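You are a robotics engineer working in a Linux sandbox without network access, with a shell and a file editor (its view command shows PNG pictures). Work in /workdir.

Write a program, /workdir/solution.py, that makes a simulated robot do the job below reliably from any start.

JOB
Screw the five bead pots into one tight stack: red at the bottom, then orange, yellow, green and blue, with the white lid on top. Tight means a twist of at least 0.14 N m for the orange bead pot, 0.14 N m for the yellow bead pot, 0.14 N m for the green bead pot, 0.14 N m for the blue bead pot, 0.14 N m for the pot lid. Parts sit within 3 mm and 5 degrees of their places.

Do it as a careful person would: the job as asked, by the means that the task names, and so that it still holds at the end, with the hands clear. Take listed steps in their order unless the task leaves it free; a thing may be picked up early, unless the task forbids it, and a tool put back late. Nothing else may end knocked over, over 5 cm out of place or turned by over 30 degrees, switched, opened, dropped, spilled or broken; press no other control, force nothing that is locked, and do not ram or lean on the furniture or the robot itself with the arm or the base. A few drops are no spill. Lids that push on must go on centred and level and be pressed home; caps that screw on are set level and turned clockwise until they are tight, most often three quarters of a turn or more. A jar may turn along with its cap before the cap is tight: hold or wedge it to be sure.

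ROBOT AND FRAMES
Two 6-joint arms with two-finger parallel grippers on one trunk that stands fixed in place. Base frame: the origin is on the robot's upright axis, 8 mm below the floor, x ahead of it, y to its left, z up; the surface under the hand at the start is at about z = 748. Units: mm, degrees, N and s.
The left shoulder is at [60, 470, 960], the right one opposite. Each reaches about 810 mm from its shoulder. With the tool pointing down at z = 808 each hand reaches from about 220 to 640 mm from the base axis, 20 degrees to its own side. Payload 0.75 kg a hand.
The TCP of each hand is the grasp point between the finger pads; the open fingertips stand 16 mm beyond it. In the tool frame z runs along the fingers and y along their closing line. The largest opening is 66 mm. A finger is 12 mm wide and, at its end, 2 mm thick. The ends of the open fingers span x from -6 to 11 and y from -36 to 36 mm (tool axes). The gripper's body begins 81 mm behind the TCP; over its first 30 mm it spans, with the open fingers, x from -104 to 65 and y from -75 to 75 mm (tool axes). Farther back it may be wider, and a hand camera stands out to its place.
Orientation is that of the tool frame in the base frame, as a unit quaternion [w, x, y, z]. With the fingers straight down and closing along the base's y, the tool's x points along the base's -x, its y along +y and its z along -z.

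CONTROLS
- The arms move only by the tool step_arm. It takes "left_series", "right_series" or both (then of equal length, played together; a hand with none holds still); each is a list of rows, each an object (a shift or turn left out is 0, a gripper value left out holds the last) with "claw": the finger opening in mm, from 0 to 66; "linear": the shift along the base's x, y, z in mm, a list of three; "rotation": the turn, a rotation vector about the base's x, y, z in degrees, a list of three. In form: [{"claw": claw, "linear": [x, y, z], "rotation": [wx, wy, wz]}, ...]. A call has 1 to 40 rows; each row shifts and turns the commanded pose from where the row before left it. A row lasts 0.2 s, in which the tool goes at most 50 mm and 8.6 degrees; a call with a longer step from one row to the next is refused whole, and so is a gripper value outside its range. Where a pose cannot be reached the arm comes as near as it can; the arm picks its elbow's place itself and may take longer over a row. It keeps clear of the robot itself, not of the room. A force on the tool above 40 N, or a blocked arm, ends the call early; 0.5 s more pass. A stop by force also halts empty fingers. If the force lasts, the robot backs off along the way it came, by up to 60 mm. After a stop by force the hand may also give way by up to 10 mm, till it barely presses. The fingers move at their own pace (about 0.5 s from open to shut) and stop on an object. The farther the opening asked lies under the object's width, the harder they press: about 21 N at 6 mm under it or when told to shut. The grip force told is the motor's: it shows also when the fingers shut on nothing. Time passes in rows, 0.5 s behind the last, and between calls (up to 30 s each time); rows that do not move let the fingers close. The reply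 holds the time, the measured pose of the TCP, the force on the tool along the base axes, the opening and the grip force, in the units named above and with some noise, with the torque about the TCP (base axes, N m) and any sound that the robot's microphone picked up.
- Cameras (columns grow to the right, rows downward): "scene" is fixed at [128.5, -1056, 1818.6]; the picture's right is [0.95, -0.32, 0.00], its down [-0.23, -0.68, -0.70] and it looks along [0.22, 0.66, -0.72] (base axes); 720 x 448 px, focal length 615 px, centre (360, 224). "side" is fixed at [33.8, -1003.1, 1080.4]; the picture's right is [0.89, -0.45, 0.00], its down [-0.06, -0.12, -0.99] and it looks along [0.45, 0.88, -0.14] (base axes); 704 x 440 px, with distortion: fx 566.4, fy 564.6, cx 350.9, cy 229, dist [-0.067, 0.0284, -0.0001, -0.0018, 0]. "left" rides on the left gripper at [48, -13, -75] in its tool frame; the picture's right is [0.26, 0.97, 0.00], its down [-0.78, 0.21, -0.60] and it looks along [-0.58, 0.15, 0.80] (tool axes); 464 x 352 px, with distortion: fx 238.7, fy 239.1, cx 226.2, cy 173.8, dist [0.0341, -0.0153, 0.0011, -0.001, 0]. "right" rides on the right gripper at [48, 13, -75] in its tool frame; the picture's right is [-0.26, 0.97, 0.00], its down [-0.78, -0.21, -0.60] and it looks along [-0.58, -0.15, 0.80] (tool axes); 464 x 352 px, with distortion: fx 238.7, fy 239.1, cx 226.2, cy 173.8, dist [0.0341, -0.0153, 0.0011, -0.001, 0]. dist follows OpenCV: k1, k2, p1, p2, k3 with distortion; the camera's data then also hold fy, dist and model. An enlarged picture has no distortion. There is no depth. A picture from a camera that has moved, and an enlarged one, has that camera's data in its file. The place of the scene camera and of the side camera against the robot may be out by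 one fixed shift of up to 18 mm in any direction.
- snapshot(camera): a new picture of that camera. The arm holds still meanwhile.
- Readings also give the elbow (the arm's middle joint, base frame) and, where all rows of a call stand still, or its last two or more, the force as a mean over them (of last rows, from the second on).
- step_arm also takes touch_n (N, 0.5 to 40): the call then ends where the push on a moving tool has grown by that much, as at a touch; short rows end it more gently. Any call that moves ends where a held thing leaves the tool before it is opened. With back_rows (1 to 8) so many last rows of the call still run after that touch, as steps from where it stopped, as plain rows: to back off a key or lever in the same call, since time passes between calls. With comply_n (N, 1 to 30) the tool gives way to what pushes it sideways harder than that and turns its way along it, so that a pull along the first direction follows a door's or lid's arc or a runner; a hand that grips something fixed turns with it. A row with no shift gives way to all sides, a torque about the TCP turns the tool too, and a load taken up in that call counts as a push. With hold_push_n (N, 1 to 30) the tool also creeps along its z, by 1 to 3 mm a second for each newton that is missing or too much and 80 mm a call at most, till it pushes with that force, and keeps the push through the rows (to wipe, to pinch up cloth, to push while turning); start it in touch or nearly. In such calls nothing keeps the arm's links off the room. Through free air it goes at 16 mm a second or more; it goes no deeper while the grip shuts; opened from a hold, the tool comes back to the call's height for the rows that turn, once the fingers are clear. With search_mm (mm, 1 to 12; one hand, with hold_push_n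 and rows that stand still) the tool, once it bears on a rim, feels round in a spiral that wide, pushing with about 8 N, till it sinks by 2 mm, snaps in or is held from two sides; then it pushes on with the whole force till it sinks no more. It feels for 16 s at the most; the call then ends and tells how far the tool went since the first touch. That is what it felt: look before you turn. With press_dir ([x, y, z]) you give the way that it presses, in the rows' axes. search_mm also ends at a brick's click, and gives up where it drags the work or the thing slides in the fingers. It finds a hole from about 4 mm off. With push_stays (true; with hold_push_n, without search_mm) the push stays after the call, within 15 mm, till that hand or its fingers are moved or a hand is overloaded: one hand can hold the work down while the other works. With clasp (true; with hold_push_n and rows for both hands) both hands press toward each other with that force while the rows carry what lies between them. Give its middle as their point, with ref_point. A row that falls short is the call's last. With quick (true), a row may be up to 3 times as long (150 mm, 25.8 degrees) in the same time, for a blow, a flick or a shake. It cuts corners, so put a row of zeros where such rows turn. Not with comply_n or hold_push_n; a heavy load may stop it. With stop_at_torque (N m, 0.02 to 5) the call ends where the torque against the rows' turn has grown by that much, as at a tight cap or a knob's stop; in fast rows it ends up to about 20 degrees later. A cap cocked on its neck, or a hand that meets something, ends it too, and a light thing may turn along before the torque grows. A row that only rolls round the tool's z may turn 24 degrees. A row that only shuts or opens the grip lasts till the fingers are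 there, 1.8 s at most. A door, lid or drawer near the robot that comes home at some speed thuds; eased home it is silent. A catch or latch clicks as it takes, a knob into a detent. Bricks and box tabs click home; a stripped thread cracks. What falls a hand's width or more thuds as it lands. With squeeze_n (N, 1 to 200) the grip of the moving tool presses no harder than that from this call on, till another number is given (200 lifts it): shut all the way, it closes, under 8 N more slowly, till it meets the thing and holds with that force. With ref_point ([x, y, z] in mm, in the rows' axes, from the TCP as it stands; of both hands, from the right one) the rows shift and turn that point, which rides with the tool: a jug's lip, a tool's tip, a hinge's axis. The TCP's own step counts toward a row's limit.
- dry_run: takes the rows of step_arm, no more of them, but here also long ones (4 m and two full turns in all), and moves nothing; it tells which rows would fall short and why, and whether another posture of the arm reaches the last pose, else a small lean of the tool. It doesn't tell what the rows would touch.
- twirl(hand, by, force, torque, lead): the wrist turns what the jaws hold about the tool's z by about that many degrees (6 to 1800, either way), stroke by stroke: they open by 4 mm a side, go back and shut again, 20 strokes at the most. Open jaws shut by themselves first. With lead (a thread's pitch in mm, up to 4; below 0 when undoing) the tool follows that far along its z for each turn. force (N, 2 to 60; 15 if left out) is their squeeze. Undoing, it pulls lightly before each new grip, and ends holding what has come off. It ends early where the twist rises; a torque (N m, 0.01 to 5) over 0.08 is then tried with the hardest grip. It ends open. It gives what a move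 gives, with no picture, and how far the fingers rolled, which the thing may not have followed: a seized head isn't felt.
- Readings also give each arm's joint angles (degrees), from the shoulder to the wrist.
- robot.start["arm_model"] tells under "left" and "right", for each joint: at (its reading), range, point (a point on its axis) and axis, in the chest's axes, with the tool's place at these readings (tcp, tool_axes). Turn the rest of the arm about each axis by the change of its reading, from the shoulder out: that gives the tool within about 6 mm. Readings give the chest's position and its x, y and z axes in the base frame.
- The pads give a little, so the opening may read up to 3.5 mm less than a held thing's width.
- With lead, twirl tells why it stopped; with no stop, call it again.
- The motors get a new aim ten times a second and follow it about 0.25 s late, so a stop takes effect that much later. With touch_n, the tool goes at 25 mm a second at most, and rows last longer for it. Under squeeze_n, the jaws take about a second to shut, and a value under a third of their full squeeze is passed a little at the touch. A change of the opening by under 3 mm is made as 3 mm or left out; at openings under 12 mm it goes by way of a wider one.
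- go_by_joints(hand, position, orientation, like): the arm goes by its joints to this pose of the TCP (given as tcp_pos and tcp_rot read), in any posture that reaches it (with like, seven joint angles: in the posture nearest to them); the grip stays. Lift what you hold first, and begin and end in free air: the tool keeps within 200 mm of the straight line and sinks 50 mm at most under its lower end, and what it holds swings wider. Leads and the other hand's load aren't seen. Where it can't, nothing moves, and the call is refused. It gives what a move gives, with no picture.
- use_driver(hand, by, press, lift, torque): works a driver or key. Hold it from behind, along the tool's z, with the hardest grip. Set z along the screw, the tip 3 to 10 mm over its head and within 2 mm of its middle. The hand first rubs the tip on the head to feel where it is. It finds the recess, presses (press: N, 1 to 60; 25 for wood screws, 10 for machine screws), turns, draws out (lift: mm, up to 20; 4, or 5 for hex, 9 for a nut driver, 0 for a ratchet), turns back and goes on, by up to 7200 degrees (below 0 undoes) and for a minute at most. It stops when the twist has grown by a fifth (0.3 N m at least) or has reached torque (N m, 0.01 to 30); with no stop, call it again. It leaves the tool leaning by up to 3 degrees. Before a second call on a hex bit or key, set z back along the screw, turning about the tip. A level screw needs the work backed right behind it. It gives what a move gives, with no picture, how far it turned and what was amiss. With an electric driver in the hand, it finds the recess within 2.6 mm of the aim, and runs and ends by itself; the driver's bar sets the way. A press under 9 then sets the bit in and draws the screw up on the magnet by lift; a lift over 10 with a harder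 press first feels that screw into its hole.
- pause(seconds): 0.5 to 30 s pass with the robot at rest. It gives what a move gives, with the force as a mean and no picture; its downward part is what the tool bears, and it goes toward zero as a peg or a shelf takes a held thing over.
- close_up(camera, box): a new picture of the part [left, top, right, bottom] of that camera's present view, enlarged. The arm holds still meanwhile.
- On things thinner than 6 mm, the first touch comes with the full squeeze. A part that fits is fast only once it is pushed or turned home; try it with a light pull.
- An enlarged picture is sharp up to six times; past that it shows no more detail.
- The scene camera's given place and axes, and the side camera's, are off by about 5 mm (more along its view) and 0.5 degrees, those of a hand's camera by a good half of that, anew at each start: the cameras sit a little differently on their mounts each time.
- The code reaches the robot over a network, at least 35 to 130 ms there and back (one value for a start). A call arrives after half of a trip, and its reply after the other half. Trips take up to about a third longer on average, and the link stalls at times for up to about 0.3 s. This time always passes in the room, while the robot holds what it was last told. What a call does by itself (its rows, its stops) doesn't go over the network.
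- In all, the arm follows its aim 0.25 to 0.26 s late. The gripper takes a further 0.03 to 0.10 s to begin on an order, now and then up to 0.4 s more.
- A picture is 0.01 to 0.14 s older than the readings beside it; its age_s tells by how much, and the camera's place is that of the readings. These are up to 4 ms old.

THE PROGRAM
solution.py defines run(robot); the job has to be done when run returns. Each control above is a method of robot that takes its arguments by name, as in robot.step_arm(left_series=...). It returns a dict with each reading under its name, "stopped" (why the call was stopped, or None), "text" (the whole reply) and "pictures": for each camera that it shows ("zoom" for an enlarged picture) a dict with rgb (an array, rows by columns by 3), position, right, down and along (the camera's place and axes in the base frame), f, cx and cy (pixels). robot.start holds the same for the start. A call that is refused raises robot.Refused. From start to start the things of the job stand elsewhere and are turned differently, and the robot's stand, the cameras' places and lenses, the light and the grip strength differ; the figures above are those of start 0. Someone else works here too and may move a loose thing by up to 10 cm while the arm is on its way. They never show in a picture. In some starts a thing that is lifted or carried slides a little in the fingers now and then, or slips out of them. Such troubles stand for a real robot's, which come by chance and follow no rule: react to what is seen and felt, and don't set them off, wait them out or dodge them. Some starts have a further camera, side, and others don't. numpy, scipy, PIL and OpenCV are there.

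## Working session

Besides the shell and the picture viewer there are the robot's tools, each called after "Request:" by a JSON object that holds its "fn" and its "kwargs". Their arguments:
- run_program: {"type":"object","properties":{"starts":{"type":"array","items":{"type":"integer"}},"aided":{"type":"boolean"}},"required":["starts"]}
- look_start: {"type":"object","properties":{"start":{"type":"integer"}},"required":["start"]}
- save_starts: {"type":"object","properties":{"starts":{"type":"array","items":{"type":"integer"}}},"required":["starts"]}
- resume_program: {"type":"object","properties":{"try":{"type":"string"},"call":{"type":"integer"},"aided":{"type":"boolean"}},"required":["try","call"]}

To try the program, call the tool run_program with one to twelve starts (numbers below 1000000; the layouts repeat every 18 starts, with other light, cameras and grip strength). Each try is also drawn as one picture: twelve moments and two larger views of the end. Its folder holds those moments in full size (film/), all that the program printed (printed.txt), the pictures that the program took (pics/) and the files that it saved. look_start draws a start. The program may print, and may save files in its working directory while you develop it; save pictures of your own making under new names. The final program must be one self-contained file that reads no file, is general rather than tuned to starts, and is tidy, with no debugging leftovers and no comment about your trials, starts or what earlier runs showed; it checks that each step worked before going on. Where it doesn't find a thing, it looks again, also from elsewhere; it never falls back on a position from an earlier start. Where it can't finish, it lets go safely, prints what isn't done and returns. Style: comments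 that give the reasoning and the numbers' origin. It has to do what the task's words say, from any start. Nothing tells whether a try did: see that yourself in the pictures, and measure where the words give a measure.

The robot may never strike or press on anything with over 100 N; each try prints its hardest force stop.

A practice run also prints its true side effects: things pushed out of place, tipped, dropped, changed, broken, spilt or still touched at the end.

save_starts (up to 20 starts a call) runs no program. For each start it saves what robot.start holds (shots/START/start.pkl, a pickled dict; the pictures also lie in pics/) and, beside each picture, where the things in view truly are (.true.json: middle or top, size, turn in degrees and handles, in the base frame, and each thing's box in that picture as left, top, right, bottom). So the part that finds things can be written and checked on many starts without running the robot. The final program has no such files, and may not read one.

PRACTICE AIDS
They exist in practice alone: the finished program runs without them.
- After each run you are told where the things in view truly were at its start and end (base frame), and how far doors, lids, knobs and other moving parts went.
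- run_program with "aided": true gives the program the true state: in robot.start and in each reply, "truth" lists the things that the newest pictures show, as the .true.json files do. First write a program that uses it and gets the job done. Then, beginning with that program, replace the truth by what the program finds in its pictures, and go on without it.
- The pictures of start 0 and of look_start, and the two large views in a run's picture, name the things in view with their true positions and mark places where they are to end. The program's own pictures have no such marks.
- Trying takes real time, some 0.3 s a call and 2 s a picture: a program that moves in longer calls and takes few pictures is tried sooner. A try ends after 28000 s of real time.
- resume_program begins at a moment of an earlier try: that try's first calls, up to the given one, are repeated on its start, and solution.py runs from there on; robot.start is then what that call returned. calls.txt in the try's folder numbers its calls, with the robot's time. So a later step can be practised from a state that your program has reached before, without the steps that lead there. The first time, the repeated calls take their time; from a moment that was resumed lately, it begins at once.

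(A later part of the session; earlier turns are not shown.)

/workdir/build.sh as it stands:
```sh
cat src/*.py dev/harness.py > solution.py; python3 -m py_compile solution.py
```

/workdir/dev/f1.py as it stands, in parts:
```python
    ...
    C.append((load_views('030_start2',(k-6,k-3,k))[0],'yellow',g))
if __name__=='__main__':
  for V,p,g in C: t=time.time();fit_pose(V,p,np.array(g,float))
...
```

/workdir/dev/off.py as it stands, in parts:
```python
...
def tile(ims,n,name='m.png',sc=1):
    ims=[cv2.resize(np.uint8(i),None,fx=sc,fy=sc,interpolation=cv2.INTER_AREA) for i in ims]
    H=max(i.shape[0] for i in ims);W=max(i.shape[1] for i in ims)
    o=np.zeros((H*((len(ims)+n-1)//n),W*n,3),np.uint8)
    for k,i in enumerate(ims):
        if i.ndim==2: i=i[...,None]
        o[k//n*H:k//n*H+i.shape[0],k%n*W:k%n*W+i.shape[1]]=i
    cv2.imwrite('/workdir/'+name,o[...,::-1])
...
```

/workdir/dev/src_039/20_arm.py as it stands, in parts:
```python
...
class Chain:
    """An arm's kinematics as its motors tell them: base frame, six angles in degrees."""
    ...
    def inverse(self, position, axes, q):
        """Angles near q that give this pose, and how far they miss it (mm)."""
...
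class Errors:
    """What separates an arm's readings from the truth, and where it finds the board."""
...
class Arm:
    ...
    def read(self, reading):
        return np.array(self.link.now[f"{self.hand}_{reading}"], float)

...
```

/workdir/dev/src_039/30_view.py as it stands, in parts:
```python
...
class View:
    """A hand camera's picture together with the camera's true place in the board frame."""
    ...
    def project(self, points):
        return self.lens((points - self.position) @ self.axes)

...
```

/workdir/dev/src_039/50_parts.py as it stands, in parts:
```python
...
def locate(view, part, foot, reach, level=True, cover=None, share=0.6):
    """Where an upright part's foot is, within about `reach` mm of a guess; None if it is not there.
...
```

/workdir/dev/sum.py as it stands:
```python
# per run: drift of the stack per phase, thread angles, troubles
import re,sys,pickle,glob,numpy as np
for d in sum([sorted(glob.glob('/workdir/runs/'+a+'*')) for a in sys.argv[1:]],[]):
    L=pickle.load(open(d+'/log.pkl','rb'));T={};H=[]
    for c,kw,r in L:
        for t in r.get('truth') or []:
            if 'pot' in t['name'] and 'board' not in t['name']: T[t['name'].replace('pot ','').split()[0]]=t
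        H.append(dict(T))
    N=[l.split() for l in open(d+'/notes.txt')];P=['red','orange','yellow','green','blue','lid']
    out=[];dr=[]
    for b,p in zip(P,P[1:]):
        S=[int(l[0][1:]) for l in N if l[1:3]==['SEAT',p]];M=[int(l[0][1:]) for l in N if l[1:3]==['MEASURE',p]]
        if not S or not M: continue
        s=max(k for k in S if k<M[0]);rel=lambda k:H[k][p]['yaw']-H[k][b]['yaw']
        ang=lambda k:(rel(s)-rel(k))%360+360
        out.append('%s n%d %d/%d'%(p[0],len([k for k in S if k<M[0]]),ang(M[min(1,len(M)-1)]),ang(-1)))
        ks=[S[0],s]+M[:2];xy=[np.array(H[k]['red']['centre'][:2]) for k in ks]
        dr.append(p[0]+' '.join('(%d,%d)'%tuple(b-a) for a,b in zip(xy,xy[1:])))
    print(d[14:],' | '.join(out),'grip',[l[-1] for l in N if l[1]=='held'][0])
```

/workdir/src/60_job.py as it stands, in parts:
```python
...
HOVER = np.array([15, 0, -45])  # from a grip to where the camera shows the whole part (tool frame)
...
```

Request:
{"fn": "run_program", "kwargs": {"starts": [27,28,33], "aided": true}}

```text
start 27: the program ran to its end; ended at 1384 s after 1062 calls; force stops 0; side effects: none; picture: runs/040_start27/film.png
truly, at the start (base frame, mm): red bead pot middle [500.0, 7.0, 759.0], turned -95.0 degrees; orange bead pot middle [521.0, -196.0, 759.0], turned -95.0 degrees; yellow bead pot middle [481.0, 129.0, 759.0], turned -95.0 degrees; green bead pot middle [459.0, -110.0, 759.0], turned -95.0 degrees; blue bead pot middle [558.0, 202.0, 759.0], turned -95.0 degrees; pot lid middle [553.0, -74.0, 748.0], turned -95.0 degrees; bead pot board middle [500.0, 7.0, 738.0], turned -95.0 degrees
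truly, at the end (base frame, mm): red bead pot middle [322.0, -17.0, 751.0], turned -161.0 degrees; orange bead pot middle [322.0, -17.0, 779.0], turned -138.0 degrees; yellow bead pot middle [322.0, -17.0, 808.0], turned 113.0 degrees; green bead pot middle [322.0, -17.0, 836.0], turned -174.0 degrees; blue bead pot middle [322.0, -17.0, 864.0], turned 158.0 degrees; pot lid middle [322.0, -17.0, 881.0], turned -139.0 degrees
The stack is complete and tight.

start 28: the program ran to its end; ended at 3385 s after 1708 calls; force stops 0; side effects: none; picture: runs/040_start28/film.png
truly, at the start (base frame, mm): red bead pot middle [510.0, 38.0, 758.0], turned -88.0 degrees; orange bead pot middle [556.0, -161.0, 758.0], turned -88.0 degrees; yellow bead pot middle [477.0, 157.0, 758.0], turned -88.0 degrees; green bead pot middle [484.0, -83.0, 758.0], turned -88.0 degrees; blue bead pot middle [544.0, 239.0, 758.0], turned -88.0 degrees; pot lid middle [573.0, -35.0, 747.0], turned -88.0 degrees; brass rod middle [431.0, -860.0, 800.0], turned -90.0 degrees; brass rod middle [432.0, -908.0, 800.0], turned -90.0 degrees; slate foot middle [320.0, -908.0, 754.0], turned -90.0 degrees; rod block middle [432.0, -908.0, 750.0], turned -90.0 degrees; sun catcher board middle [320.0, -908.0, 737.0], turned -90.0 degrees; brass rod middle [432.0, -956.0, 800.0], turned -90.0 degrees; bead pot board middle [510.0, 38.0, 737.0], turned -88.0 degrees
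truly, at the end (base frame, mm): red bead pot middle [270.0, 2.0, 750.0], turned 125.0 degrees; orange bead pot middle [270.0, 2.0, 778.0], turned 147.0 degrees; yellow bead pot middle [270.0, 2.0, 806.0], turned -178.0 degrees; green bead pot middle [270.0, 2.0, 835.0], turned -77.0 degrees; blue bead pot middle [544.0, 239.0, 758.0], turned -88.0 degrees; pot lid middle [573.0, -35.0, 747.0], turned -88.0 degrees
Trying again: the green pot does not get tight.
Trying again: the green pot is nowhere to be seen.
Trying again: the green pot is nowhere to be seen.
Trying again: the green pot is nowhere to be seen.
Trying again: the green pot is nowhere to be seen.
Trying again: the green pot is nowhere to be seen.
Trying again: the green pot is nowhere to be seen.
Trying again: the green pot is nowhere to be seen.
Trying again: the green pot is nowhere to be seen.
Trying again: the green pot is nowhere to be seen.
Trying again: the green pot is nowhere to be seen.
Trying again: the green pot is nowhere to be seen.
Gave up: too many attempts at the green pot.
Not tight in the stack: green pot, blue pot, lid.

start 33: the program ran to its end; ended at 1557 s after 1165 calls; force stops 0; side effects: none; picture: runs/040_start33/film.png
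truly, at the start (base frame, mm): red bead pot middle [507.0, 30.0, 761.0], turned -86.0 degrees; orange bead pot middle [562.0, -166.0, 761.0], turned -86.0 degrees; yellow bead pot middle [469.0, 148.0, 761.0], turned -86.0 degrees; green bead pot middle [486.0, -91.0, 761.0], turned -86.0 degrees; blue bead pot middle [533.0, 233.0, 761.0], turned -86.0 degrees; pot lid middle [573.0, -40.0, 750.0], turned -86.0 degrees; bead pot board middle [507.0, 30.0, 740.0], turned -86.0 degrees
truly, at the end (base frame, mm): red bead pot middle [327.0, -15.0, 753.0], turned 132.0 degrees; orange bead pot middle [327.0, -15.0, 781.0], turned 160.0 degrees; yellow bead pot middle [327.0, -15.0, 809.0], turned 42.0 degrees; green bead pot middle [327.0, -15.0, 838.0], turned 118.0 degrees; blue bead pot middle [327.0, -15.0, 866.0], turned 136.0 degrees; pot lid middle [327.0, -15.0, 883.0], turned -134.0 degrees
The stack is complete and tight.
```

```bash
cd /workdir && python3 dev/sum.py 040; grep -E "idle|cal " runs/040_start28/notes.txt | cut -c1-200; grep -E "roll|MEASURE|SEAT|TROUBLE|pick" runs/040_start28/notes.txt | head -110 | cut -c1-170
```

```text
040_start27 o n2 533/539 | y n2 534/541 | g n2 533/539 | b n2 535/540 | l n2 497/540 grip 33.6
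040_start28 o n2 531/540 | y n2 533/538 | g n2 531/534 grip 25.0
040_start33 o n2 484/539 | y n2 536/540 | g n2 535/541 | b n2 534/539 | l n2 490/540 grip 27.5
#21 idle 0.04
#51 cal left 675 0.14 0.01 [  0.2  -0.7  -1.9  -1.4  -2.3   0.1   0.4   0.1  -0.3   0.   -0.2   0.1   0.1 522.9  44.5 743.7   2.5] [-4.2  1.6  1.7]
#72 idle 0.04
#102 cal right 698 0.13 0.01 [ -0.5   0.6   3.3   2.6   2.9   0.2  -0.6   0.4   0.   -0.    0.1  -0.2   0.  490.1  47.9 742.7   2.7] [-0.9  3.2 -2. ]
#102 pick red left 0 15
#139 pick red right 0 0
#148 pick red right 0 0
#155 pick orange right 0 0
#190 SEAT orange [0.6 0.2 0. ] [ 1.5 -0.1 61.3] | ora 342 -8 810 y98 t0 | red 341 -7 750 y-104 t0
#197 SEAT orange [-0.4  0.2  0. ] [ 0.6 -0.2 34.1] | ora 341 -8 783 y99 t1 | red 341 -8 750 y-103 t1
#205 MEASURE orange [ 0.   0.  31.6] | ora 338 -11 780 y139 t0 | red 338 -11 750 y-142 t0 | red 338 -11 750 y-142 t0
#219 SEAT orange [ 0.1 -0.3  0. ] [ 0.3  0.1 31.4] | ora 338 -11 780 y139 t0 | red 338 -11 750 y-142 t0
#230 roll 43.00 -0.00 0.09 [-0.1  0.  -0.1] [ 3.9  2.9 25.1]
#236 roll 55.00 -0.01 0.09 [-0.3  0.1 -0.5] [ 2.8  2.8 24. ]
#242 roll 67.00 -0.01 0.08 [-0.2  0.2 -0.8] [ 4.7  5.4 25.7]
#248 roll 79.00 0.02 0.18 [-0.2  0.3 -1.2] [ 2.6  4.  22.3]
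#254 roll 91.00 0.10 0.11 [-1.  -0.8 -2.5] [ 1.9  3.6 23.5]
#260 roll 96.00 0.15 0.15 [-1.2 -1.3 -3.3] [ 1.6  2.2 23.4]
#266 roll 101.00 0.10 0.40 [-2.4 -2.1 -4. ] [ 1.2  1.5 23. ]
#272 roll 106.00 0.06 0.40 [-3.1 -1.1 -4.1] [ 1.1  2.4 24.1]
#278 roll 118.00 0.07 0.57 [-5.7  0.9 -4.2] [ 1.   3.4 24.4]
#284 roll 130.00 0.15 0.43 [-7.4  3.1 -4.3] [ 1.3  6.3 26. ]
#290 roll 135.00 0.09 0.62 [-8.3  4.  -4.1] [ 2.3  4.5 23.5]
#296 roll 140.00 0.09 0.59 [-8.7  4.6 -4.3] [ 0.5  5.  25.3]
#302 roll 145.00 0.11 0.71 [-9.2  4.4 -4.1] [-1.   2.5 22.8]
#307 MEASURE orange [ 0.   0.  29.8] | ora 333 -9 778 y-165 t0 | red 333 -9 750 y164 t0 | red 333 -9 750 y164 t0
#307 pick orange left 0 0
#317 pick yellow left 0 0
#346 SEAT yellow [-0.2 -0.5  0. ] [ 0.1 -0.7 54.1] | yel 333 -9 831 y48 t0 | ora 333 -9 778 y-165 t0
#359 SEAT yellow [-0.6  0.   0. ] [ 0.   0.  33.5] | yel 333 -8 811 y48 t0 | ora 333 -8 778 y-165 t0
#367 MEASURE yellow [ 0.  0. 31.] | yel 333 -6 808 y89 t0 | ora 333 -6 778 y160 t0 | red 333 -6 750 y129 t0
#381 SEAT yellow [-0.8 -0.9  0. ] [ 0.  0. 31.] | yel 332 -7 808 y89 t0 | ora 332 -7 778 y160 t0
#392 roll 43.00 0.04 0.08 [ 0.   0.1 -0.1] [-1.5 -0.6 23.8]
#398 roll 55.00 0.04 0.05 [-0.   0.1 -0.3] [-0.4 -1.6 24.8]
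#404 roll 67.00 0.03 0.04 [-0.1  0.3 -0.5] [-1.5 -1.3 23.7]
#410 roll 79.00 0.12 0.05 [-0.1  0.1 -0.9] [-1.2 -1.3 23.3]
#416 roll 84.00 0.12 0.04 [-0.2  0.2 -1.2] [-0.2 -2.7 22.9]
#422 roll 89.00 0.17 0.09 [-0.6  0.8 -1.9] [-1.3 -1.1 23.2]
#428 roll 94.00 0.13 0.03 [-0.7  1.5 -3.3] [-0.2 -3.5 23.8]
#434 roll 99.00 0.11 0.15 [-0.2  1.9 -3.4] [-1.3  0.7 21.5]
#440 roll 104.00 0.16 0.11 [-0.6  2.3 -3.6] [-2.3  0.5 23.7]
#446 roll 109.00 0.19 0.24 [-0.8  2.7 -3.8] [-1.8  0.  25. ]
#452 roll 112.00 0.19 0.23 [-0.7  2.9 -4.1] [-0.4 -0.9 26.4]
#458 roll 115.00 0.19 0.25 [-0.8  3.  -4.1] [-0.6 -0.9 24.8]
#463 MEASURE yellow [ 0.   0.  29.5] | yel 331 -2 806 y177 t0 | ora 331 -2 778 y137 t0 | red 331 -2 750 y106 t0
#463 pick yellow right 0 0
#473 pick green right 0 0
#500 SEAT green [0.5 0.2 0. ] [ 2.1  0.7 61.3] | gre 332 -2 867 y92 t1 | yel 331 -2 806 y177 t0
#513 SEAT green [-0.6  0.4  0. ] [ 0.4  0.1 33.5] | gre 330 -2 839 y92 t0 | yel 330 -2 806 y177 t0
#521 MEASURE green [ 0.  0. 31.] | gre 327 -4 836 y133 t0 | yel 327 -4 806 y172 t0 | red 327 -4 750 y101 t0
#531 SEAT green [0.  0.2 0. ] [ 0.3 -0.  31. ] | gre 327 -4 836 y133 t0 | yel 327 -4 806 y172 t0
#542 roll 43.00 0.01 0.07 [-0.   0.3  0.2] [ 3.2  0.3 24.1]
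#548 roll 55.00 0.05 0.03 [-0.  -0.1 -0.8] [ 3.4  5.2 23.5]
#554 roll 67.00 0.08 0.08 [-1.  -1.5 -3.5] [ 3.4  0.7 21.8]
#560 roll 72.00 0.05 0.25 [-1.9 -1.8 -3.5] [ 1.9  0.5 24.1]
#566 roll 84.00 0.01 0.45 [-5.9  0.3 -3.5] [-0.9  0.  25. ]
#572 roll 96.00 0.02 0.62 [-9.3  2.8 -3.6] [-1.6 -1.2 23.8]
#578 roll 108.00 0.05 0.74 [-11.5   5.1  -3.4] [-1.3 -0.7 23.8]
#584 roll 120.00 0.04 0.65 [-12.4   6.9  -3.3] [-0.4  1.3 23.6]
#590 roll 132.00 0.05 0.62 [-12.    8.2  -3.2] [ 0.1  3.7 24. ]
#596 roll 144.00 0.10 0.61 [-11.2   7.4  -3.1] [ 0.1  2.9 23.5]
#602 roll 149.00 0.08 0.68 [-10.9   7.   -3.1] [ 0.4  3.9 23.9]
#608 roll 154.00 0.09 0.61 [-10.1   6.2  -2.9] [ 0.8  3.1 22.7]
#614 roll 159.00 0.10 0.61 [-10.    6.1  -2.9] [ 0.4  1.7 22.5]
#619 MEASURE green [ 0.   0.  29.1] | gre 316 2 835 y179 t0 | yel 316 2 806 y75 t0 | red 316 2 750 y5 t0
#633 SEAT green [-0.6  0.2  0. ] [ 0.3  0.2 29.6] | gre 316 2 835 y179 t0 | yel 316 2 806 y75 t0
#644 roll 43.00 0.02 0.04 [-0.7 -0.1 -2.7] [ 3.8  3.3 24.5]
#650 roll 55.00 0.02 0.19 [ -3.   -3.7 -10.6] [ 3.   2.  20.8]
#656 roll 67.00 0.03 0.54 [ -5.8  -3.6 -10.6] [ 0.6 -0.8 20.4]
#662 roll 79.00 0.01 0.66 [-10.1  -1.8 -10.6] [ 0.  -1.8 22.8]
#668 roll 91.00 0.03 0.65 [-13.4   0.3 -10.3] [-1.7  0.5 21. ]
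#674 roll 103.00 0.05 0.65 [-15.7   1.9 -10.3] [-1.7  0.4 22.7]
#680 roll 115.00 0.05 0.50 [-16.    3.4 -10.2] [-0.7  3.8 21.7]
#686 roll 127.00 0.05 0.61 [-15.6   3.2 -10.1] [-0.3  2.1 20.7]
#692 roll 139.00 0.06 0.64 [-15.    3.6 -10.2] [ 0.3  2.3 22.3]
#698 roll 151.00 0.10 0.57 [-14.2   2.4 -10.3] [ 0.   2.6 21.2]
#704 roll 156.00 0.09 0.65 [-13.6   2.2 -10.4] [-0.4  2.5 22.8]
#709 MEASURE green [ 0.   0.  29.8] | gre 295 2 835 y-131 t0 | yel 295 2 806 y127 t0 | red 295 2 750 y62 t0
#719 SEAT green [-0.3  0.1  0. ] [ 0.3  0.2 29.5] | gre 294 2 835 y-131 t0 | yel 295 2 806 y127 t0
#730 roll 43.00 0.06 0.09 [-0.5 -0.4 -2.6] [ 3.3  4.3 25.1]
#736 roll 55.00 -0.02 0.05 [-2.7 -2.8 -9.9] [ 2.4  4.9 20.4]
#742 roll 67.00 0.00 0.52 [ -6.1  -3.5 -10. ] [ 0.2  0.7 20.9]
#748 roll 79.00 0.00 0.38 [-9.9 -1.7 -9.9] [ 0.7  1.4 24.7]
#754 roll 91.00 0.03 0.66 [-12.6   0.6  -9.9] [-1.4 -0.8 22.3]
#760 roll 103.00 0.04 0.60 [-14.3   2.3  -9.8] [-1.6  1.8 23.4]
#766 roll 115.00 0.03 0.53 [-14.2   3.6  -9.7] [-0.5  3.3 22. ]
#772 roll 127.00 0.08 0.62 [-13.7   3.2  -9.8] [-1.   3.3 22.8]
#778 roll 139.00 0.07 0.54 [-13.1   2.6  -9.7] [-0.3  3.  20.5]
#784 roll 151.00 0.06 0.52 [-12.3   1.7  -9.6] [-1.   2.6 20.9]
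#784 TROUBLE the green pot does not get tight
#788 pick green left 0 0
#874 TROUBLE the green pot is nowhere to be seen
#874 pick green left 0 0
#957 TROUBLE the green pot is nowhere to be seen
#957 pick green left 0 0
#1040 TROUBLE the green pot is nowhere to be seen
#1040 pick green left 0 0
#1123 TROUBLE the green pot is nowhere to be seen
#1123 pick green left 0 0
#1206 TROUBLE the green pot is nowhere to be seen
#1206 pick green left 0 0
#1289 TROUBLE the green pot is nowhere to be seen
#1289 pick green left 0 0
#1372 TROUBLE the green pot is nowhere to be seen
#1372 pick green left 0 0
#1455 TROUBLE the green pot is nowhere to be seen
#1455 pick green left 0 0
#1538 TROUBLE the green pot is nowhere to be seen
#1538 pick green left 0 0
#1621 TROUBLE the green pot is nowhere to be seen
#1621 pick green left 0 0
#1704 TROUBLE the green pot is nowhere to be seen
```

```bash
cd /workdir && cat > dev/p1.py <<'EOF'
import re,sys,glob,numpy as np
rows=[]
for d in sum([sorted(glob.glob('/workdir/runs/'+a+'*')) for a in sys.argv[1:]],[]):
    try: N=open(d+'/notes.txt').read().split('\n')
    except Exception: continue
    cur=[];out=[];g=[];hand='?'
    for l in N:
        w=l.split()
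        if len(w)<2: continue
        if w[1]=='holding': break
        if w[1]=='pick': hand=w[3][0]
        if w[1]=='held': g.append(float(w[-1]))
        if w[1]=='roll':
            v=[np.array(x.split(),float) for x in re.findall(r'\[([^\]]*)\]',l)]
            cur.append((float(w[3]),v[0][2],np.hypot(*v[0][:2]),v[1][2]))
        if w[1] in('MEASURE','TROUBLE') and cur:
            c=np.array(cur);out.append('%s%s t%.2f z%4.1f w%4.1f f%2.0f'%(w[2][0],hand.upper(),c[:,0].max(),-c[:,1].min(),c[:,2].max(),c[:,3].mean()));cur=[]
    if g: rows.append((np.median(g),d[14:],out))
for g,d,o in sorted(rows): print('%.1f %-11s'%(g,d),' | '.join(o[:5]))
EOF
python3 dev/p1.py 031 032 033 034 035 037 038 040
```

```text
20.8 034_start0  oR t0.03 z 3.8 w 2.1 f24 | oR t0.16 z 1.3 w 2.2 f24 | yL t0.16 z 8.5 w 4.5 f25 | gR t0.13 z 1.4 w 2.4 f24 | bL t0.15 z 1.4 w 0.7 f24
21.0 032_start0  oR t0.23 z 2.8 w 3.3 f23 | yL t0.19 z 7.7 w16.2 f22 | gR t0.25 z 1.3 w 0.7 f24 | bL t0.23 z 0.5 w 1.4 f28 | lR t0.22 z13.5 w 4.8 f20
21.0 035_start0  oR t0.24 z 8.9 w 6.2 f23 | yL t0.12 z 7.1 w11.4 f24 | gR t0.25 z 1.1 w 0.7 f25 | bL t0.21 z 6.3 w 6.2 f27
21.2 031_start0  oR t0.09 z 3.9 w 2.1 f23 | oR t0.19 z 7.1 w 9.7 f24 | yL t0.22 z 3.5 w 3.1 f25 | gR t0.22 z 1.6 w 1.4 f24 | bL t0.22 z 2.9 w 1.9 f25
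22.0 034_start14 oR t0.24 z 2.5 w 1.2 f24 | yL t0.23 z 1.9 w 2.6 f26 | gR t0.23 z 2.7 w 2.1 f23 | bL t0.23 z 3.6 w 3.0 f25
22.0 035_start14 oR t0.27 z 0.6 w 0.2 f23 | yL t0.21 z 3.7 w 2.0 f25 | gR t0.23 z 0.6 w 0.8 f25 | bL t0.22 z 1.6 w 0.9 f24
22.1 032_start14 oR t0.18 z 8.8 w 4.0 f25 | yL t0.22 z 3.5 w 3.0 f24 | gR t0.22 z 2.8 w 2.1 f26 | bL t0.22 z 2.5 w 1.1 f25 | lR t0.23 z 0.6 w 0.6 f26
24.9 034_start8  oR t0.25 z 0.8 w 0.9 f25 | yL t0.21 z 3.5 w 2.4 f26 | gR t0.24 z 0.9 w 0.4 f28 | bL t0.25 z 0.7 w 0.6 f26
24.9 034_start17 oR t0.20 z 9.4 w 3.8 f26 | yL t0.23 z 2.3 w 2.9 f29 | gR t0.18 z 3.0 w 5.9 f25 | bL t0.24 z 0.9 w 1.2 f27
24.9 040_start28 oR t0.15 z 4.3 w10.2 f24 | yL t0.19 z 4.1 w 3.1 f24 | gR t0.10 z 3.6 w14.5 f24 | gR t0.10 z10.6 w16.4 f22 | tR t0.08 z10.0 w14.6 f22
25.0 032_start17 oR t0.18 z 4.4 w 3.3 f25 | yL t0.19 z 3.0 w 2.6 f27 | yL t0.22 z 3.6 w12.1 f26 | gR t0.19 z 1.7 w 3.7 f25 | bL t0.24 z 2.5 w 2.8 f29
25.0 038_start23 oR t0.23 z 2.3 w 1.2 f25 | yL t0.20 z 2.7 w 5.2 f25 | gR t0.24 z 1.3 w 0.6 f28 | bL t0.22 z 2.4 w 6.3 f26
26.8 031_start1  oR t0.24 z 1.8 w 1.7 f25 | yL t0.24 z 1.4 w 3.0 f26 | gR t0.23 z 1.9 w 3.3 f25 | bL t0.25 z 2.0 w 2.4 f26
26.9 040_start33 oR t0.04 z 1.2 w 1.2 f26 | oR t0.23 z 0.3 w 1.7 f26 | yL t0.20 z 1.6 w 1.6 f27 | gR t0.22 z 2.1 w 3.4 f25 | bL t0.22 z 1.1 w 2.1 f24
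27.1 031_start7  oR t0.22 z10.4 w 7.3 f23 | yL t0.05 z 2.0 w 1.4 f25 | yL t0.14 z 2.9 w 1.4 f24 | gR t0.15 z 1.6 w 1.1 f25 | bL t0.16 z 8.9 w 3.5 f26
27.3 037_start7  oR t0.20 z 4.1 w 5.1 f24 | oR t0.24 z 1.7 w 2.1 f26
31.9 032_start5  oR t0.22 z 3.1 w 3.1 f25 | yL t0.23 z 9.1 w 7.1 f26 | gR t0.23 z 2.1 w 3.1 f26 | bL t0.24 z 1.3 w 1.2 f28 | lR t0.23 z 0.2 w 0.8 f27
32.0 031_start5  oR t0.22 z 4.9 w 2.4 f26 | yL t0.19 z 7.7 w 5.7 f25 | gR t0.24 z 1.7 w 0.9 f27 | bL t0.21 z 3.3 w 6.3 f28
32.8 034_start4  oR t0.22 z 3.6 w 2.6 f23 | yL t0.26 z 0.9 w 1.1 f27 | gR t0.22 z 2.0 w 1.0 f25 | bL t0.23 z 1.4 w 0.6 f25
32.8 035_start4  oR t0.23 z 4.4 w 2.2 f26 | yL t0.25 z 1.0 w 1.1 f26 | gR t0.24 z 2.1 w 1.9 f26 | bL t0.25 z 0.4 w 1.3 f26
32.8 035_start6  oR t0.21 z 2.2 w 4.4 f26 | yL t0.23 z 1.3 w 2.6 f28 | gR t0.21 z 1.3 w 4.8 f23 | bL t0.24 z 0.8 w 4.7 f24
32.8 035_start9  oR t0.23 z 1.2 w 4.2 f26 | yL t0.26 z 1.9 w 4.5 f27 | gR t0.24 z 1.5 w 5.4 f25 | bL t0.24 z 0.8 w 3.4 f24
32.9 031_start12 oR t0.19 z 1.8 w10.9 f26 | yL t0.24 z 0.6 w 0.8 f26 | gR t0.20 z 1.0 w 6.7 f26 | bL t0.23 z 0.5 w 0.4 f27
32.9 031_start3  oR t0.24 z 0.9 w 0.5 f24 | yL t0.22 z 1.1 w 3.9 f27 | gR t0.25 z 1.0 w 0.6 f25 | bL t0.21 z 1.0 w 5.8 f24
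32.9 037_start10 
32.9 038_start21 oR t0.14 z 0.7 w 0.3 f25 | yL t0.19 z 1.1 w 3.0 f24 | gR t0.23 z 0.3 w 0.5 f25 | bL t0.21 z 1.4 w 3.6 f29
33.0 035_start2  oR t0.19 z 1.4 w 3.4 f25 | yL t0.25 z 1.0 w 1.6 f27 | gR t0.21 z 1.0 w 2.8 f24 | bL t0.24 z 0.9 w 1.7 f25
33.0 038_start20 oR t0.23 z 1.9 w 1.9 f26 | yL t0.23 z 1.2 w 1.2 f26 | gR t0.23 z 0.5 w 0.7 f26 | bL t0.23 z 1.3 w 1.9 f24
33.0 038_start22 oR t0.21 z 1.9 w 2.2 f26 | yL t0.25 z 0.6 w 1.9 f28 | gR t0.24 z 0.9 w 0.7 f27 | bL t0.21 z 0.6 w 3.9 f24
33.0 032_start4  oR t0.21 z 3.8 w 2.3 f26 | yL t0.23 z 0.5 w 0.4 f27 | gR t0.22 z 2.9 w 2.8 f27 | bL t0.23 z 2.1 w 1.3 f26 | lR t0.23 z 0.4 w 1.3 f28
33.0 037_start11 oR t0.23 z 0.6 w 1.3 f30 | yL t0.25 z 0.3 w 0.8 f27 | gR t0.23 z 1.5 w 4.2 f27 | bL t0.21 z 0.8 w 4.2 f24
33.1 038_start18 oR t0.25 z 1.9 w 1.6 f27 | yL t0.23 z 2.3 w 3.3 f28 | gR t0.24 z 0.9 w 2.1 f26 | bL t0.23 z 0.5 w 0.6 f29
33.1 038_start19 oR t0.06 z 2.0 w 0.8 f25 | oR t0.24 z 3.1 w 2.3 f28 | yL t0.20 z 1.2 w 0.9 f28 | yL t0.24 z 1.1 w 1.6 f27 | gL t0.06 z 1.2 w 0.5 f25
33.1 040_start27 oR t0.16 z 2.5 w 3.3 f28 | oR t0.23 z 1.2 w 0.6 f25 | yL t0.27 z 1.6 w 1.8 f26 | gR t0.27 z 1.3 w 1.2 f26 | bL t0.24 z 1.1 w 0.5 f28
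33.2 037_start2  oR t0.05 z 1.2 w 1.7 f24 | oR t0.24 z 1.0 w 1.2 f29 | yL t0.23 z 0.8 w 2.0 f26 | gR t0.24 z 0.3 w 0.5 f29 | bL t0.24 z 1.4 w 2.8 f27
```

```bash
cd /workdir && python3 - <<'EOF'
L=[l.split() for l in open('runs/039_start27/calls.txt') if l[0].isdigit()]
s='';m={'step_arm':'s','go_by_joints':'j','pause':'p','close_up':'Z','snapshot':'S'}
import re
out=[]
for l in L[750:]:
    c=m.get(l[3],'?')
    out.append(c if c not in 'ZS' else ' %s%s '%(c,l[0]))
s=''.join(out).replace('sppppp','R').replace('sj','m')
print(s)
EOF
ls runs/039_start27/pics | tail -70 | grep png | tr '\n' ' '
```

```text
Rssm Z761 mmmm Z770 mmm Z777 mmmsmmm Z791 smm Z797 mmmss Z806 sssssm Z814 smmmms Z825  Z826 sssssRRRRRRRRssm Z884 mmmm Z893 mmmmsmmm Z909 mmmssmmmm Z926 mmm Z933 mmmsmmm Z947 smm Z953 mmss Z960 sssssm Z968 smmmms Z979 ssmmmms Z991  Z992 sssssm Z1000 mjm Z1006 mm Z1011 mmmss Z1020 smmmmssRRRRRssm Z1066 smmmmmssRRRRRssm Z1114 smmmmmssRRRRRssm Z1162 smmmssRRRRRssm Z1206 smmmssRRRRRssm Z1250 smmmmmssRRRRRssm Z1298 smmmmssRRRRRssm Z1344 smmmmssRRRRRssm Z1390 ssmmjm Z1400 mmmmmms Z1414 sssssm Z1422 smmmmmms Z1437  Z1438 sssssm Z1446 mmjm Z1454 mmm Z1461 mmmss Z1470 smmmssRRRRssm Z1508 smmmmmmssRssm Z1534 ssmmj Z1542 ssmm
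391_zoom.png 402_zoom.png 409_zoom.png 428_zoom.png 434_zoom.png 448_zoom.png 456_zoom.png 466_zoom.png 467_zoom.png 564_zoom.png 575_zoom.png 582_zoom.png 598_zoom.png 605_zoom.png 614_zoom.png 622_zoom.png 634_zoom.png 635_zoom.png 706_zoom.png 726_zoom.png 727_zoom.png 817_zoom.png 826_zoom.png 833_zoom.png 848_zoom.png 854_zoom.png 863_zoom.png 871_zoom.png 883_zoom.png 884_zoom.png 943_zoom.png 952_zoom.png 969_zoom.png 986_zoom.png 993_zoom.png 
```

```bash
cd /workdir && ls runs/039_start27/pics | grep png | sort -n | tail -34 | tr '\n' ' '; python3 - <<'EOF'
import cv2,numpy as np,glob
fs=sorted(glob.glob('runs/039_start27/pics/*_zoom.png'),key=lambda f:int(f.split('/')[-1].split('_')[0]))[-29:]
sel=[fs[i] for i in (0,1,2,3,4,5,6,7,8,10,11,18)]
im=[]
for f in sel:
    a=cv2.resize(cv2.imread(f),(400,303));cv2.putText(a,f.split('/')[-1],(5,20),0,0.6,(0,0,255),2);im.append(a)
cv2.imwrite('m.png',np.vstack([np.hstack(im[i:i+4]) for i in (0,4,8)]))
EOF
```

```text
969_zoom.png 986_zoom.png 993_zoom.png 1007_zoom.png 1013_zoom.png 1021_zoom.png 1029_zoom.png 1040_zoom.png 1052_zoom.png 1053_zoom.png 1061_zoom.png 1068_zoom.png 1073_zoom.png 1082_zoom.png 1129_zoom.png 1177_zoom.png 1226_zoom.png 1271_zoom.png 1315_zoom.png 1364_zoom.png 1410_zoom.png 1457_zoom.png 1467_zoom.png 1481_zoom.png 1489_zoom.png 1505_zoom.png 1506_zoom.png 1514_zoom.png 1522_zoom.png 1529_zoom.png 1538_zoom.png 1577_zoom.png 1603_zoom.png 1611_zoom.png 
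```

View /workdir/m.png

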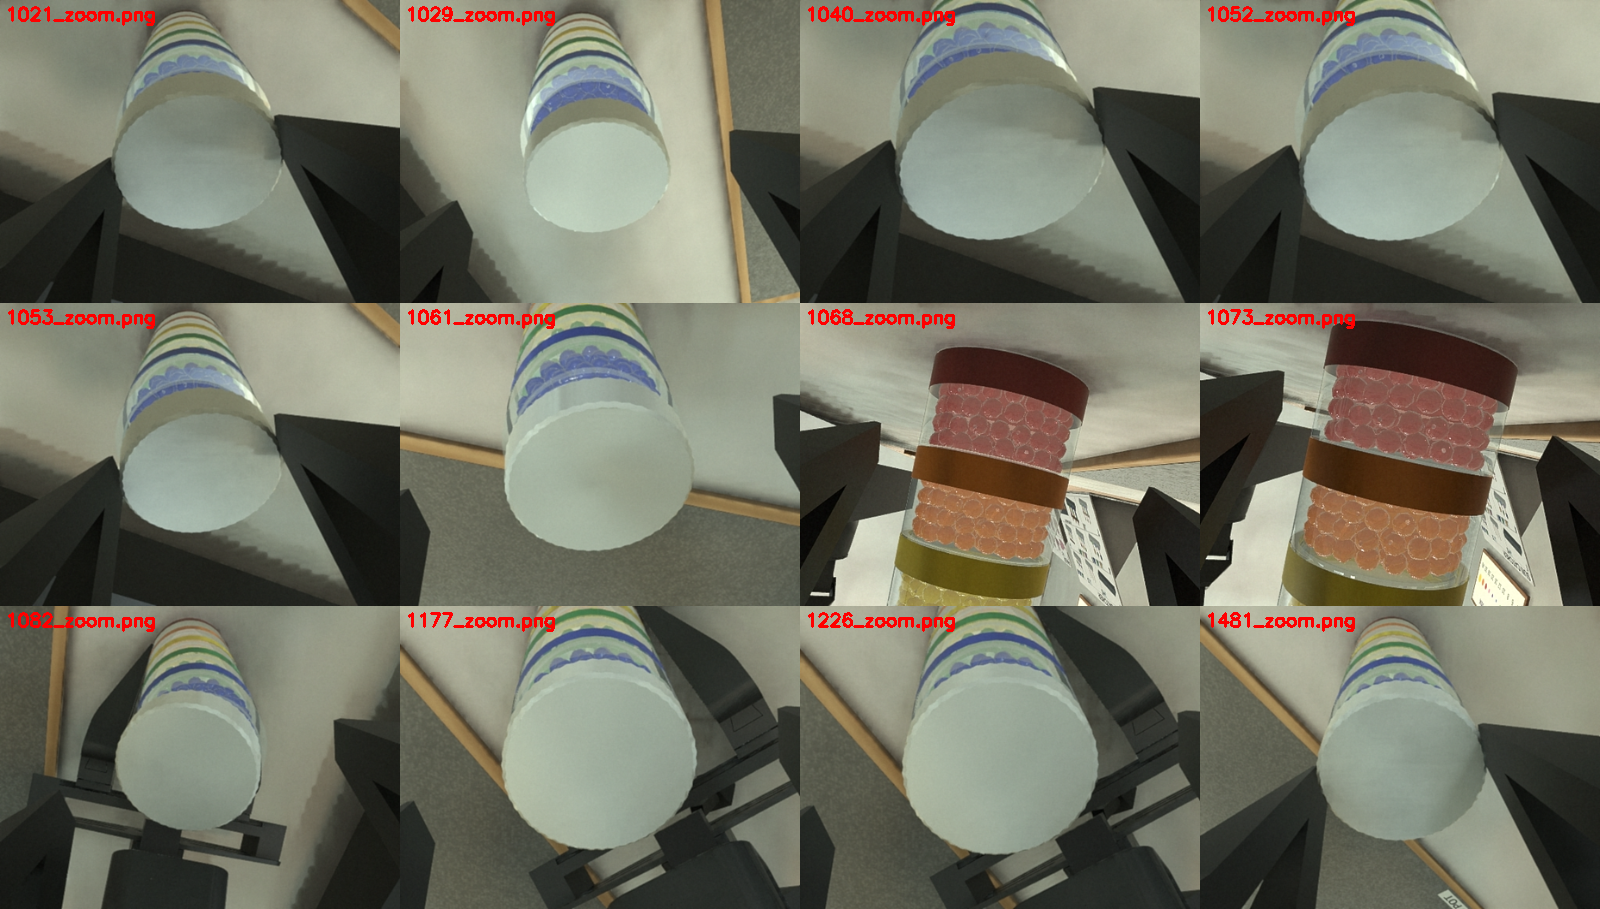

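```bash
cd /workdir && cat > solution.py <<'EOF'
def run(robot):
    for cam in ("right","left"):
        r=robot.snapshot(camera=cam)
        for t in r.get("truth") or []:
            if "lid" in t["name"] or "blue" in t["name"]: print(cam,t["name"],t["centre"],t["yaw"],t["tilt"])
EOF
```

```text
(no output)
```

Request:
{"fn": "resume_program", "kwargs": {"try": "039_start27", "call": 960, "aided": true}}

```text
start 27: the program ran to its end; ended at 1251 s after 2 calls; force stops 0; side effects: pot lid is still touched; picture: runs/041_start27/film.png
truly, at the start (base frame, mm): red bead pot middle [500.0, 7.0, 759.0], turned -95.0 degrees; orange bead pot middle [521.0, -196.0, 759.0], turned -95.0 degrees; yellow bead pot middle [481.0, 129.0, 759.0], turned -95.0 degrees; green bead pot middle [459.0, -110.0, 759.0], turned -95.0 degrees; blue bead pot middle [558.0, 202.0, 759.0], turned -95.0 degrees; pot lid middle [553.0, -74.0, 748.0], turned -95.0 degrees; bead pot board middle [500.0, 7.0, 738.0], turned -95.0 degrees
truly, at the end (base frame, mm): red bead pot middle [313.0, -5.0, 751.0], turned 47.0 degrees; orange bead pot middle [314.0, -5.0, 780.0], turned 81.0 degrees; yellow bead pot middle [314.0, -4.0, 808.0], turned 75.0 degrees; green bead pot middle [314.0, -4.0, 836.0], turned -115.0 degrees; blue bead pot middle [314.0, -4.0, 864.0], turned -172.0 degrees; pot lid middle [311.0, -6.0, 884.0], turned 91.0 degrees; bead pot board middle [500.0, 6.0, 738.0], turned -95.0 degrees
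right blue bead pot [314.0, -4.0, 864.0] -172.0 1
right pot lid [311.0, -6.0, 884.0] 91.0 8
left blue bead pot [314.0, -4.0, 864.0] -172.0 1
left pot lid [311.0, -6.0, 884.0] 91.0 8
```

Request:
{"fn": "resume_program", "kwargs": {"try": "039_start27", "call": 992, "aided": true}}

```text
start 27: the program ran to its end; ended at 1296 s after 2 calls; force stops 0; side effects: pot lid is still touched; picture: runs/042_start27/film.png
truly, at the start (base frame, mm): red bead pot middle [500.0, 7.0, 759.0], turned -95.0 degrees; orange bead pot middle [521.0, -196.0, 759.0], turned -95.0 degrees; yellow bead pot middle [481.0, 129.0, 759.0], turned -95.0 degrees; green bead pot middle [459.0, -110.0, 759.0], turned -95.0 degrees; blue bead pot middle [558.0, 202.0, 759.0], turned -95.0 degrees; pot lid middle [553.0, -74.0, 748.0], turned -95.0 degrees; bead pot board middle [500.0, 7.0, 738.0], turned -95.0 degrees
truly, at the end (base frame, mm): red bead pot middle [312.0, -2.0, 752.0], turned -167.0 degrees; orange bead pot middle [312.0, -2.0, 780.0], turned -139.0 degrees; yellow bead pot middle [312.0, -2.0, 808.0], turned -151.0 degrees; green bead pot middle [311.0, -1.0, 836.0], turned 13.0 degrees; blue bead pot middle [311.0, -1.0, 864.0], turned -48.0 degrees; pot lid middle [308.0, -5.0, 884.0], turned 126.0 degrees; bead pot board middle [500.0, 6.0, 738.0], turned -95.0 degrees
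right blue bead pot [311.0, -1.0, 864.0] -48.0 1
right pot lid [308.0, -5.0, 884.0] 126.0 11
left blue bead pot [311.0, -1.0, 864.0] -48.0 1
left pot lid [308.0, -5.0, 884.0] 126.0 11
```

Request:
{"fn": "resume_program", "kwargs": {"try": "039_start27", "call": 1000, "aided": true}}

```text
start 27: the program ran to its end; ended at 1308 s after 2 calls; force stops 0; side effects: none; picture: runs/043_start27/film.png
truly, at the start (base frame, mm): red bead pot middle [500.0, 7.0, 759.0], turned -95.0 degrees; orange bead pot middle [521.0, -196.0, 759.0], turned -95.0 degrees; yellow bead pot middle [481.0, 129.0, 759.0], turned -95.0 degrees; green bead pot middle [459.0, -110.0, 759.0], turned -95.0 degrees; blue bead pot middle [558.0, 202.0, 759.0], turned -95.0 degrees; pot lid middle [553.0, -74.0, 748.0], turned -95.0 degrees; bead pot board middle [500.0, 7.0, 738.0], turned -95.0 degrees
truly, at the end (base frame, mm): red bead pot middle [313.0, -5.0, 751.0], turned 16.0 degrees; orange bead pot middle [313.0, -5.0, 779.0], turned 43.0 degrees; yellow bead pot middle [313.0, -5.0, 808.0], turned 31.0 degrees; green bead pot middle [313.0, -5.0, 836.0], turned -165.0 degrees; blue bead pot middle [313.0, -5.0, 864.0], turned 132.0 degrees; pot lid middle [317.0, -3.0, 884.0], turned -73.0 degrees; bead pot board middle [500.0, 6.0, 738.0], turned -95.0 degrees
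right blue bead pot [313.0, -5.0, 864.0] 132.0 0
right pot lid [317.0, -3.0, 884.0] -73.0 10
left blue bead pot [313.0, -5.0, 864.0] 132.0 0
left pot lid [317.0, -3.0, 884.0] -73.0 10
```

```bash
cd /workdir && sh build.sh && cat dev/off.py dev/locs.py; cat runs/039_start27/pics/1021_zoom.json; grep "cal " runs/040_start27/notes.txt
```

```text
import glob,pickle,time,sys
for f in sorted(glob.glob('/workdir/src/*.py')): exec(compile(open(f).read(),f,'exec'))
np.set_printoptions(precision=2,suppress=True,linewidth=200)
def qof(ch,last,h):
    return ch.inverse(np.array(last[h+'_tcp_pos']),Rotation.from_quat(last[h+'_tcp_rot'],scalar_first=True).as_matrix(),np.array(last[h+'_joint angles'])[Chain.USED])[0]
def tile(ims,n,name='m.png',sc=1):
    ims=[cv2.resize(np.uint8(i),None,fx=sc,fy=sc,interpolation=cv2.INTER_AREA) for i in ims]
    H=max(i.shape[0] for i in ims);W=max(i.shape[1] for i in ims)
    o=np.zeros((H*((len(ims)+n-1)//n),W*n,3),np.uint8)
    for k,i in enumerate(ims):
        if i.ndim==2: i=i[...,None]
        o[k//n*H:k//n*H+i.shape[0],k%n*W:k%n*W+i.shape[1]]=i
    cv2.imwrite('/workdir/'+name,o[...,::-1])
def dots(im,uv,c=(255,0,255)):
    for u in uv.reshape(-1,2):
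        x,y=int(round(u[0])),int(round(u[1]))
        if 0<=x<im.shape[1] and 0<=y<im.shape[0]: im[y,x]=c
    return im
import json,re,os
def load_views(run,calls):
    """Views of the given calls of a run, rebuilt from pics, log and the calibration notes."""
    d=f'/workdir/runs/{run}';L=pickle.load(open(d+'/log.pkl','rb'));E={}
    for l in open(d+'/notes.txt'):
        if ' cal ' in l:
            a,b=[np.array(s.split(),float) for s in re.findall(r'\[(.*?)\]',l)];E[l.split()[2]]=Errors(a,b)
    files=sorted([f for f in os.listdir(d+'/pics') if f.endswith('png') and not f.startswith('000')],key=lambda f:int(f.split('_')[0]))
    idx=[i for i,(c,kw,r) in enumerate(L) if c in('snapshot','close_up')];assert len(idx)==len(files),(len(idx),len(files))
    V=[];T={}
    for k in calls:
        f=d+'/pics/'+files[idx.index(k)];pic=json.load(open(f[:-3]+'json'));pic['rgb']=cv2.imread(f)[...,::-1]
        h=L[k][1]['camera'];last={}
        for c,kw,r in L[:k+1]:
            last.update(r)
            for t in r.get('truth') or []: T[t['name'].replace('pot ','').split()[0]]=t
        ch=Chain(L[0][2],h);V.append(View(pic,ch,qof(ch,last,h),E[h]))
    return V,T
exec(open('/workdir/dev/off.py').read())
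ims=[]
for arg in sys.argv[2:]:
    run,ks=arg.split(':');LO=pickle.load(open(f'/workdir/runs/{run}/locs.pkl','rb'))
    for k in ks.split(','):
        S=[l for l in LO if l[0]==int(k)];im=S[0][2]['rgb'].copy()
        for l,c in zip(S,((255,0,255),(0,255,255),(255,255,0),(0,255,0))):
            v=View.__new__(View);v.__dict__.update(l[2])
            if l[3] is not None:
                for u in v.project(l[3]): cv2.circle(im,(int(round(u[0])),int(round(u[1]))),1,c,-1)
        cv2.putText(im,run[4:]+' '+k,(4,14),0,.45,(255,255,0));ims.append(cv2.resize(im,(464,352),interpolation=cv2.INTER_AREA))
tile(ims,min(len(ims),4),sc=float(sys.argv[1]))
{"position": [362.2, 7.4, 975.7], "right": [0.4262, -0.9043, -0.0237], "down": [-0.6894, -0.3417, 0.6386], "along": [-0.5856, -0.2559, -0.7692], "f": 385.9, "cx": 208.1, "cy": 240.5, "age_s": 0.041}#51 cal left 698 0.14 0.01 [ -0.5   0.6   2.2  -0.   -0.6   0.1  -1.1  -0.2  -0.1  -0.1  -0.   -0.1   0.1 492.5  -0.9 743.9  -6.2] [ 2.6 -1.5  1.6]
#102 cal right 677 0.18 0.01 [  0.3  -0.2  -3.3  -2.8   0.8  -0.    3.6   0.3   0.1  -0.1  -0.2   0.   -0.  516.2  -4.1 739.9  -6.5] [ 1.5 -4.9  0.8]
```

```bash
cd /workdir && cat > dev/cock.py <<'EOF'
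exec(open('/workdir/dev/off.py').read())
LOG=[]
def note(*a,**k): LOG.append((a,k))
def views27():
    d='/workdir/runs/040_start27';L=pickle.load(open(d+'/log.pkl','rb'));LO=pickle.load(open(d+'/locs.pkl','rb'))
    for l in open(d+'/notes.txt'):
        if ' cal right' in l: a,b=[np.array(s.split(),float) for s in re.findall(r'\[(.*?)\]',l)];E=Errors(a,b)
    ch=Chain(L[0][2],'right')
    ref=[l for l in LO if L[l[0]][1]['camera']=='right' and l[1][1]=='lid'][-1][2]
    V={}
    for n in (1013,1021,1029,1040,1052,1053,1061,1082,1129,1177,1226,1457,1603):
        f='/workdir/runs/039_start27/pics/%d_zoom.png'%n;pic=json.load(open(f[:-3]+'json'));pic['rgb']=cv2.imread(f)[...,::-1]
        A=Rotation.from_matrix(np.transpose([pic[k] for k in ("right", "down", "along")])).as_matrix()
        tool=A@ref['mount'][1].T;tcp=np.array(pic['position'])-tool@ref['mount'][0]
        q,m=ch.inverse(tcp,tool,ref['q']);V[n]=View(pic,ch,q,E)
    return V
if __name__=='__main__':
    V=views27();ims=[]
    for n,v in V.items():
        LOG.clear()
        held=n in (1013,1021,1040,1052,1053)
        g=v.tcp+v.tool@[1,0,22] if held else np.r_[(v.tcp-v.tool@HOVER)[:2],135.]
        lid=locate(v,'lid',g-3*Z*held,7 if held else 9,level=not held)
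        if lid is None: lid=g
        pot=locate(v,'blue',np.r_[lid[:2],103.],6,cover=lid)
        print(n,'tcp',v.tcp,'lid',lid,(lid-v.tcp)@v.tool,'pot',pot,'d',None if pot is None else lid-pot,[round(l[0][3],2) for l in LOG])
        im=np.uint8(v.rgb).copy()
        for l,c in zip(LOG,((255,0,255),(0,255,255))):
            for u in v.project(l[1]['pts']): cv2.circle(im,(int(round(u[0])),int(round(u[1]))),1,c,-1)
        cv2.putText(im,str(n),(4,14),0,.45,(255,255,0));ims.append(cv2.resize(im,(464,352),interpolation=cv2.INTER_AREA))
    tile(ims[:12],4)
EOF
python3 dev/cock.py
```

```text
1013 tcp [-180.53  -26.9   183.52] lid [-180.95  -26.64  160.23] [-0.07 -0.46 23.29] pot [-184.91  -28.57  103.  ] d [ 3.96  1.93 57.23] [np.float64(0.79), np.float64(0.8)]
1021 tcp [-186.07  -29.39  159.79] lid [-183.11  -26.88  139.82] [ 3.59  0.33 20.02] pot [-184.19  -27.44  103.  ] d [ 1.07  0.56 36.82] [np.float64(0.83), np.float64(0.76)]
1029 tcp [-185.    -19.52  202.2 ] lid [-186.69  -31.97  135.  ] [-12.3   -0.74  67.25] pot [-186.25  -26.79  103.  ] d [-0.44 -5.19 32.  ] [np.float64(0.83), np.float64(0.78)]
1040 tcp [-186.07  -26.32  158.92] lid [-185.46  -24.07  140.81] [ 2.01 -1.08 18.12] pot [-187.35  -24.81  103.  ] d [ 1.89  0.74 37.81] [np.float64(0.86), np.float64(0.81)]
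1052 tcp [-185.8   -24.68  162.11] lid [-187.02  -25.24  139.11] [-1.25 -0.47 23.  ] pot [-187.65  -24.42  103.  ] d [ 0.63 -0.81 36.11] [np.float64(0.89), np.float64(0.83)]
1053 tcp [-185.8   -24.68  162.11] lid [-187.21  -25.66  138.66] [-1.69 -0.31 23.45] pot [-187.62  -24.44  103.  ] d [ 0.41 -1.22 35.66] [np.float64(0.93), np.float64(0.8)]
1061 tcp [-200.69  -34.22  203.44] lid [-181.53  -26.69  135.  ] [-20.81  -2.05  68.34] pot [-184.61  -27.98  103.  ] d [ 3.07  1.3  32.  ] [np.float64(0.67), np.float64(0.83)]
1082 tcp [-178.74  -41.33  203.26] lid [-180.86  -28.26  135.  ] [-12.52  -4.73  68.24] pot [-186.01  -27.22  103.  ] d [ 5.15 -1.04 32.  ] [np.float64(0.71), np.float64(0.61)]
1129 tcp [-190.14  -45.59  203.13] lid [-183.34  -28.22  135.  ] [-19.26  -0.22  67.96] pot [-187.3   -28.59  103.  ] d [ 3.96  0.37 32.  ] [np.float64(0.74), np.float64(0.83)]
1177 tcp [-194.33  -42.72  206.1 ] lid [-187.14  -27.58  135.  ] [-16.86  -1.5   71.06] pot [-188.03  -28.96  103.  ] d [ 0.89  1.37 32.  ] [np.float64(0.63), np.float64(0.89)]
1226 tcp [-193.76  -43.15  205.03] lid [-188.5   -28.99  135.  ] [-14.94  -0.06  70.06] pot [-187.72  -29.14  103.  ] d [-0.78  0.15 32.  ] [np.float64(0.58), np.float64(0.85)]
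1457 tcp [-195.1   -45.09  202.31] lid [-188.46  -30.07  135.  ] [-16.47  -1.04  67.29] pot [-188.42  -30.07  103.  ] d [-0.04  0.   32.  ] [np.float64(0.75), np.float64(0.85)]
1603 tcp [-186.19  -49.    200.87] lid [-191.55  -35.87  135.  ] [-14.21  -1.27  65.85] pot [-191.96  -34.87  103.  ] d [ 0.41 -1.   32.  ] [np.float64(0.95), np.float64(0.83)]
```

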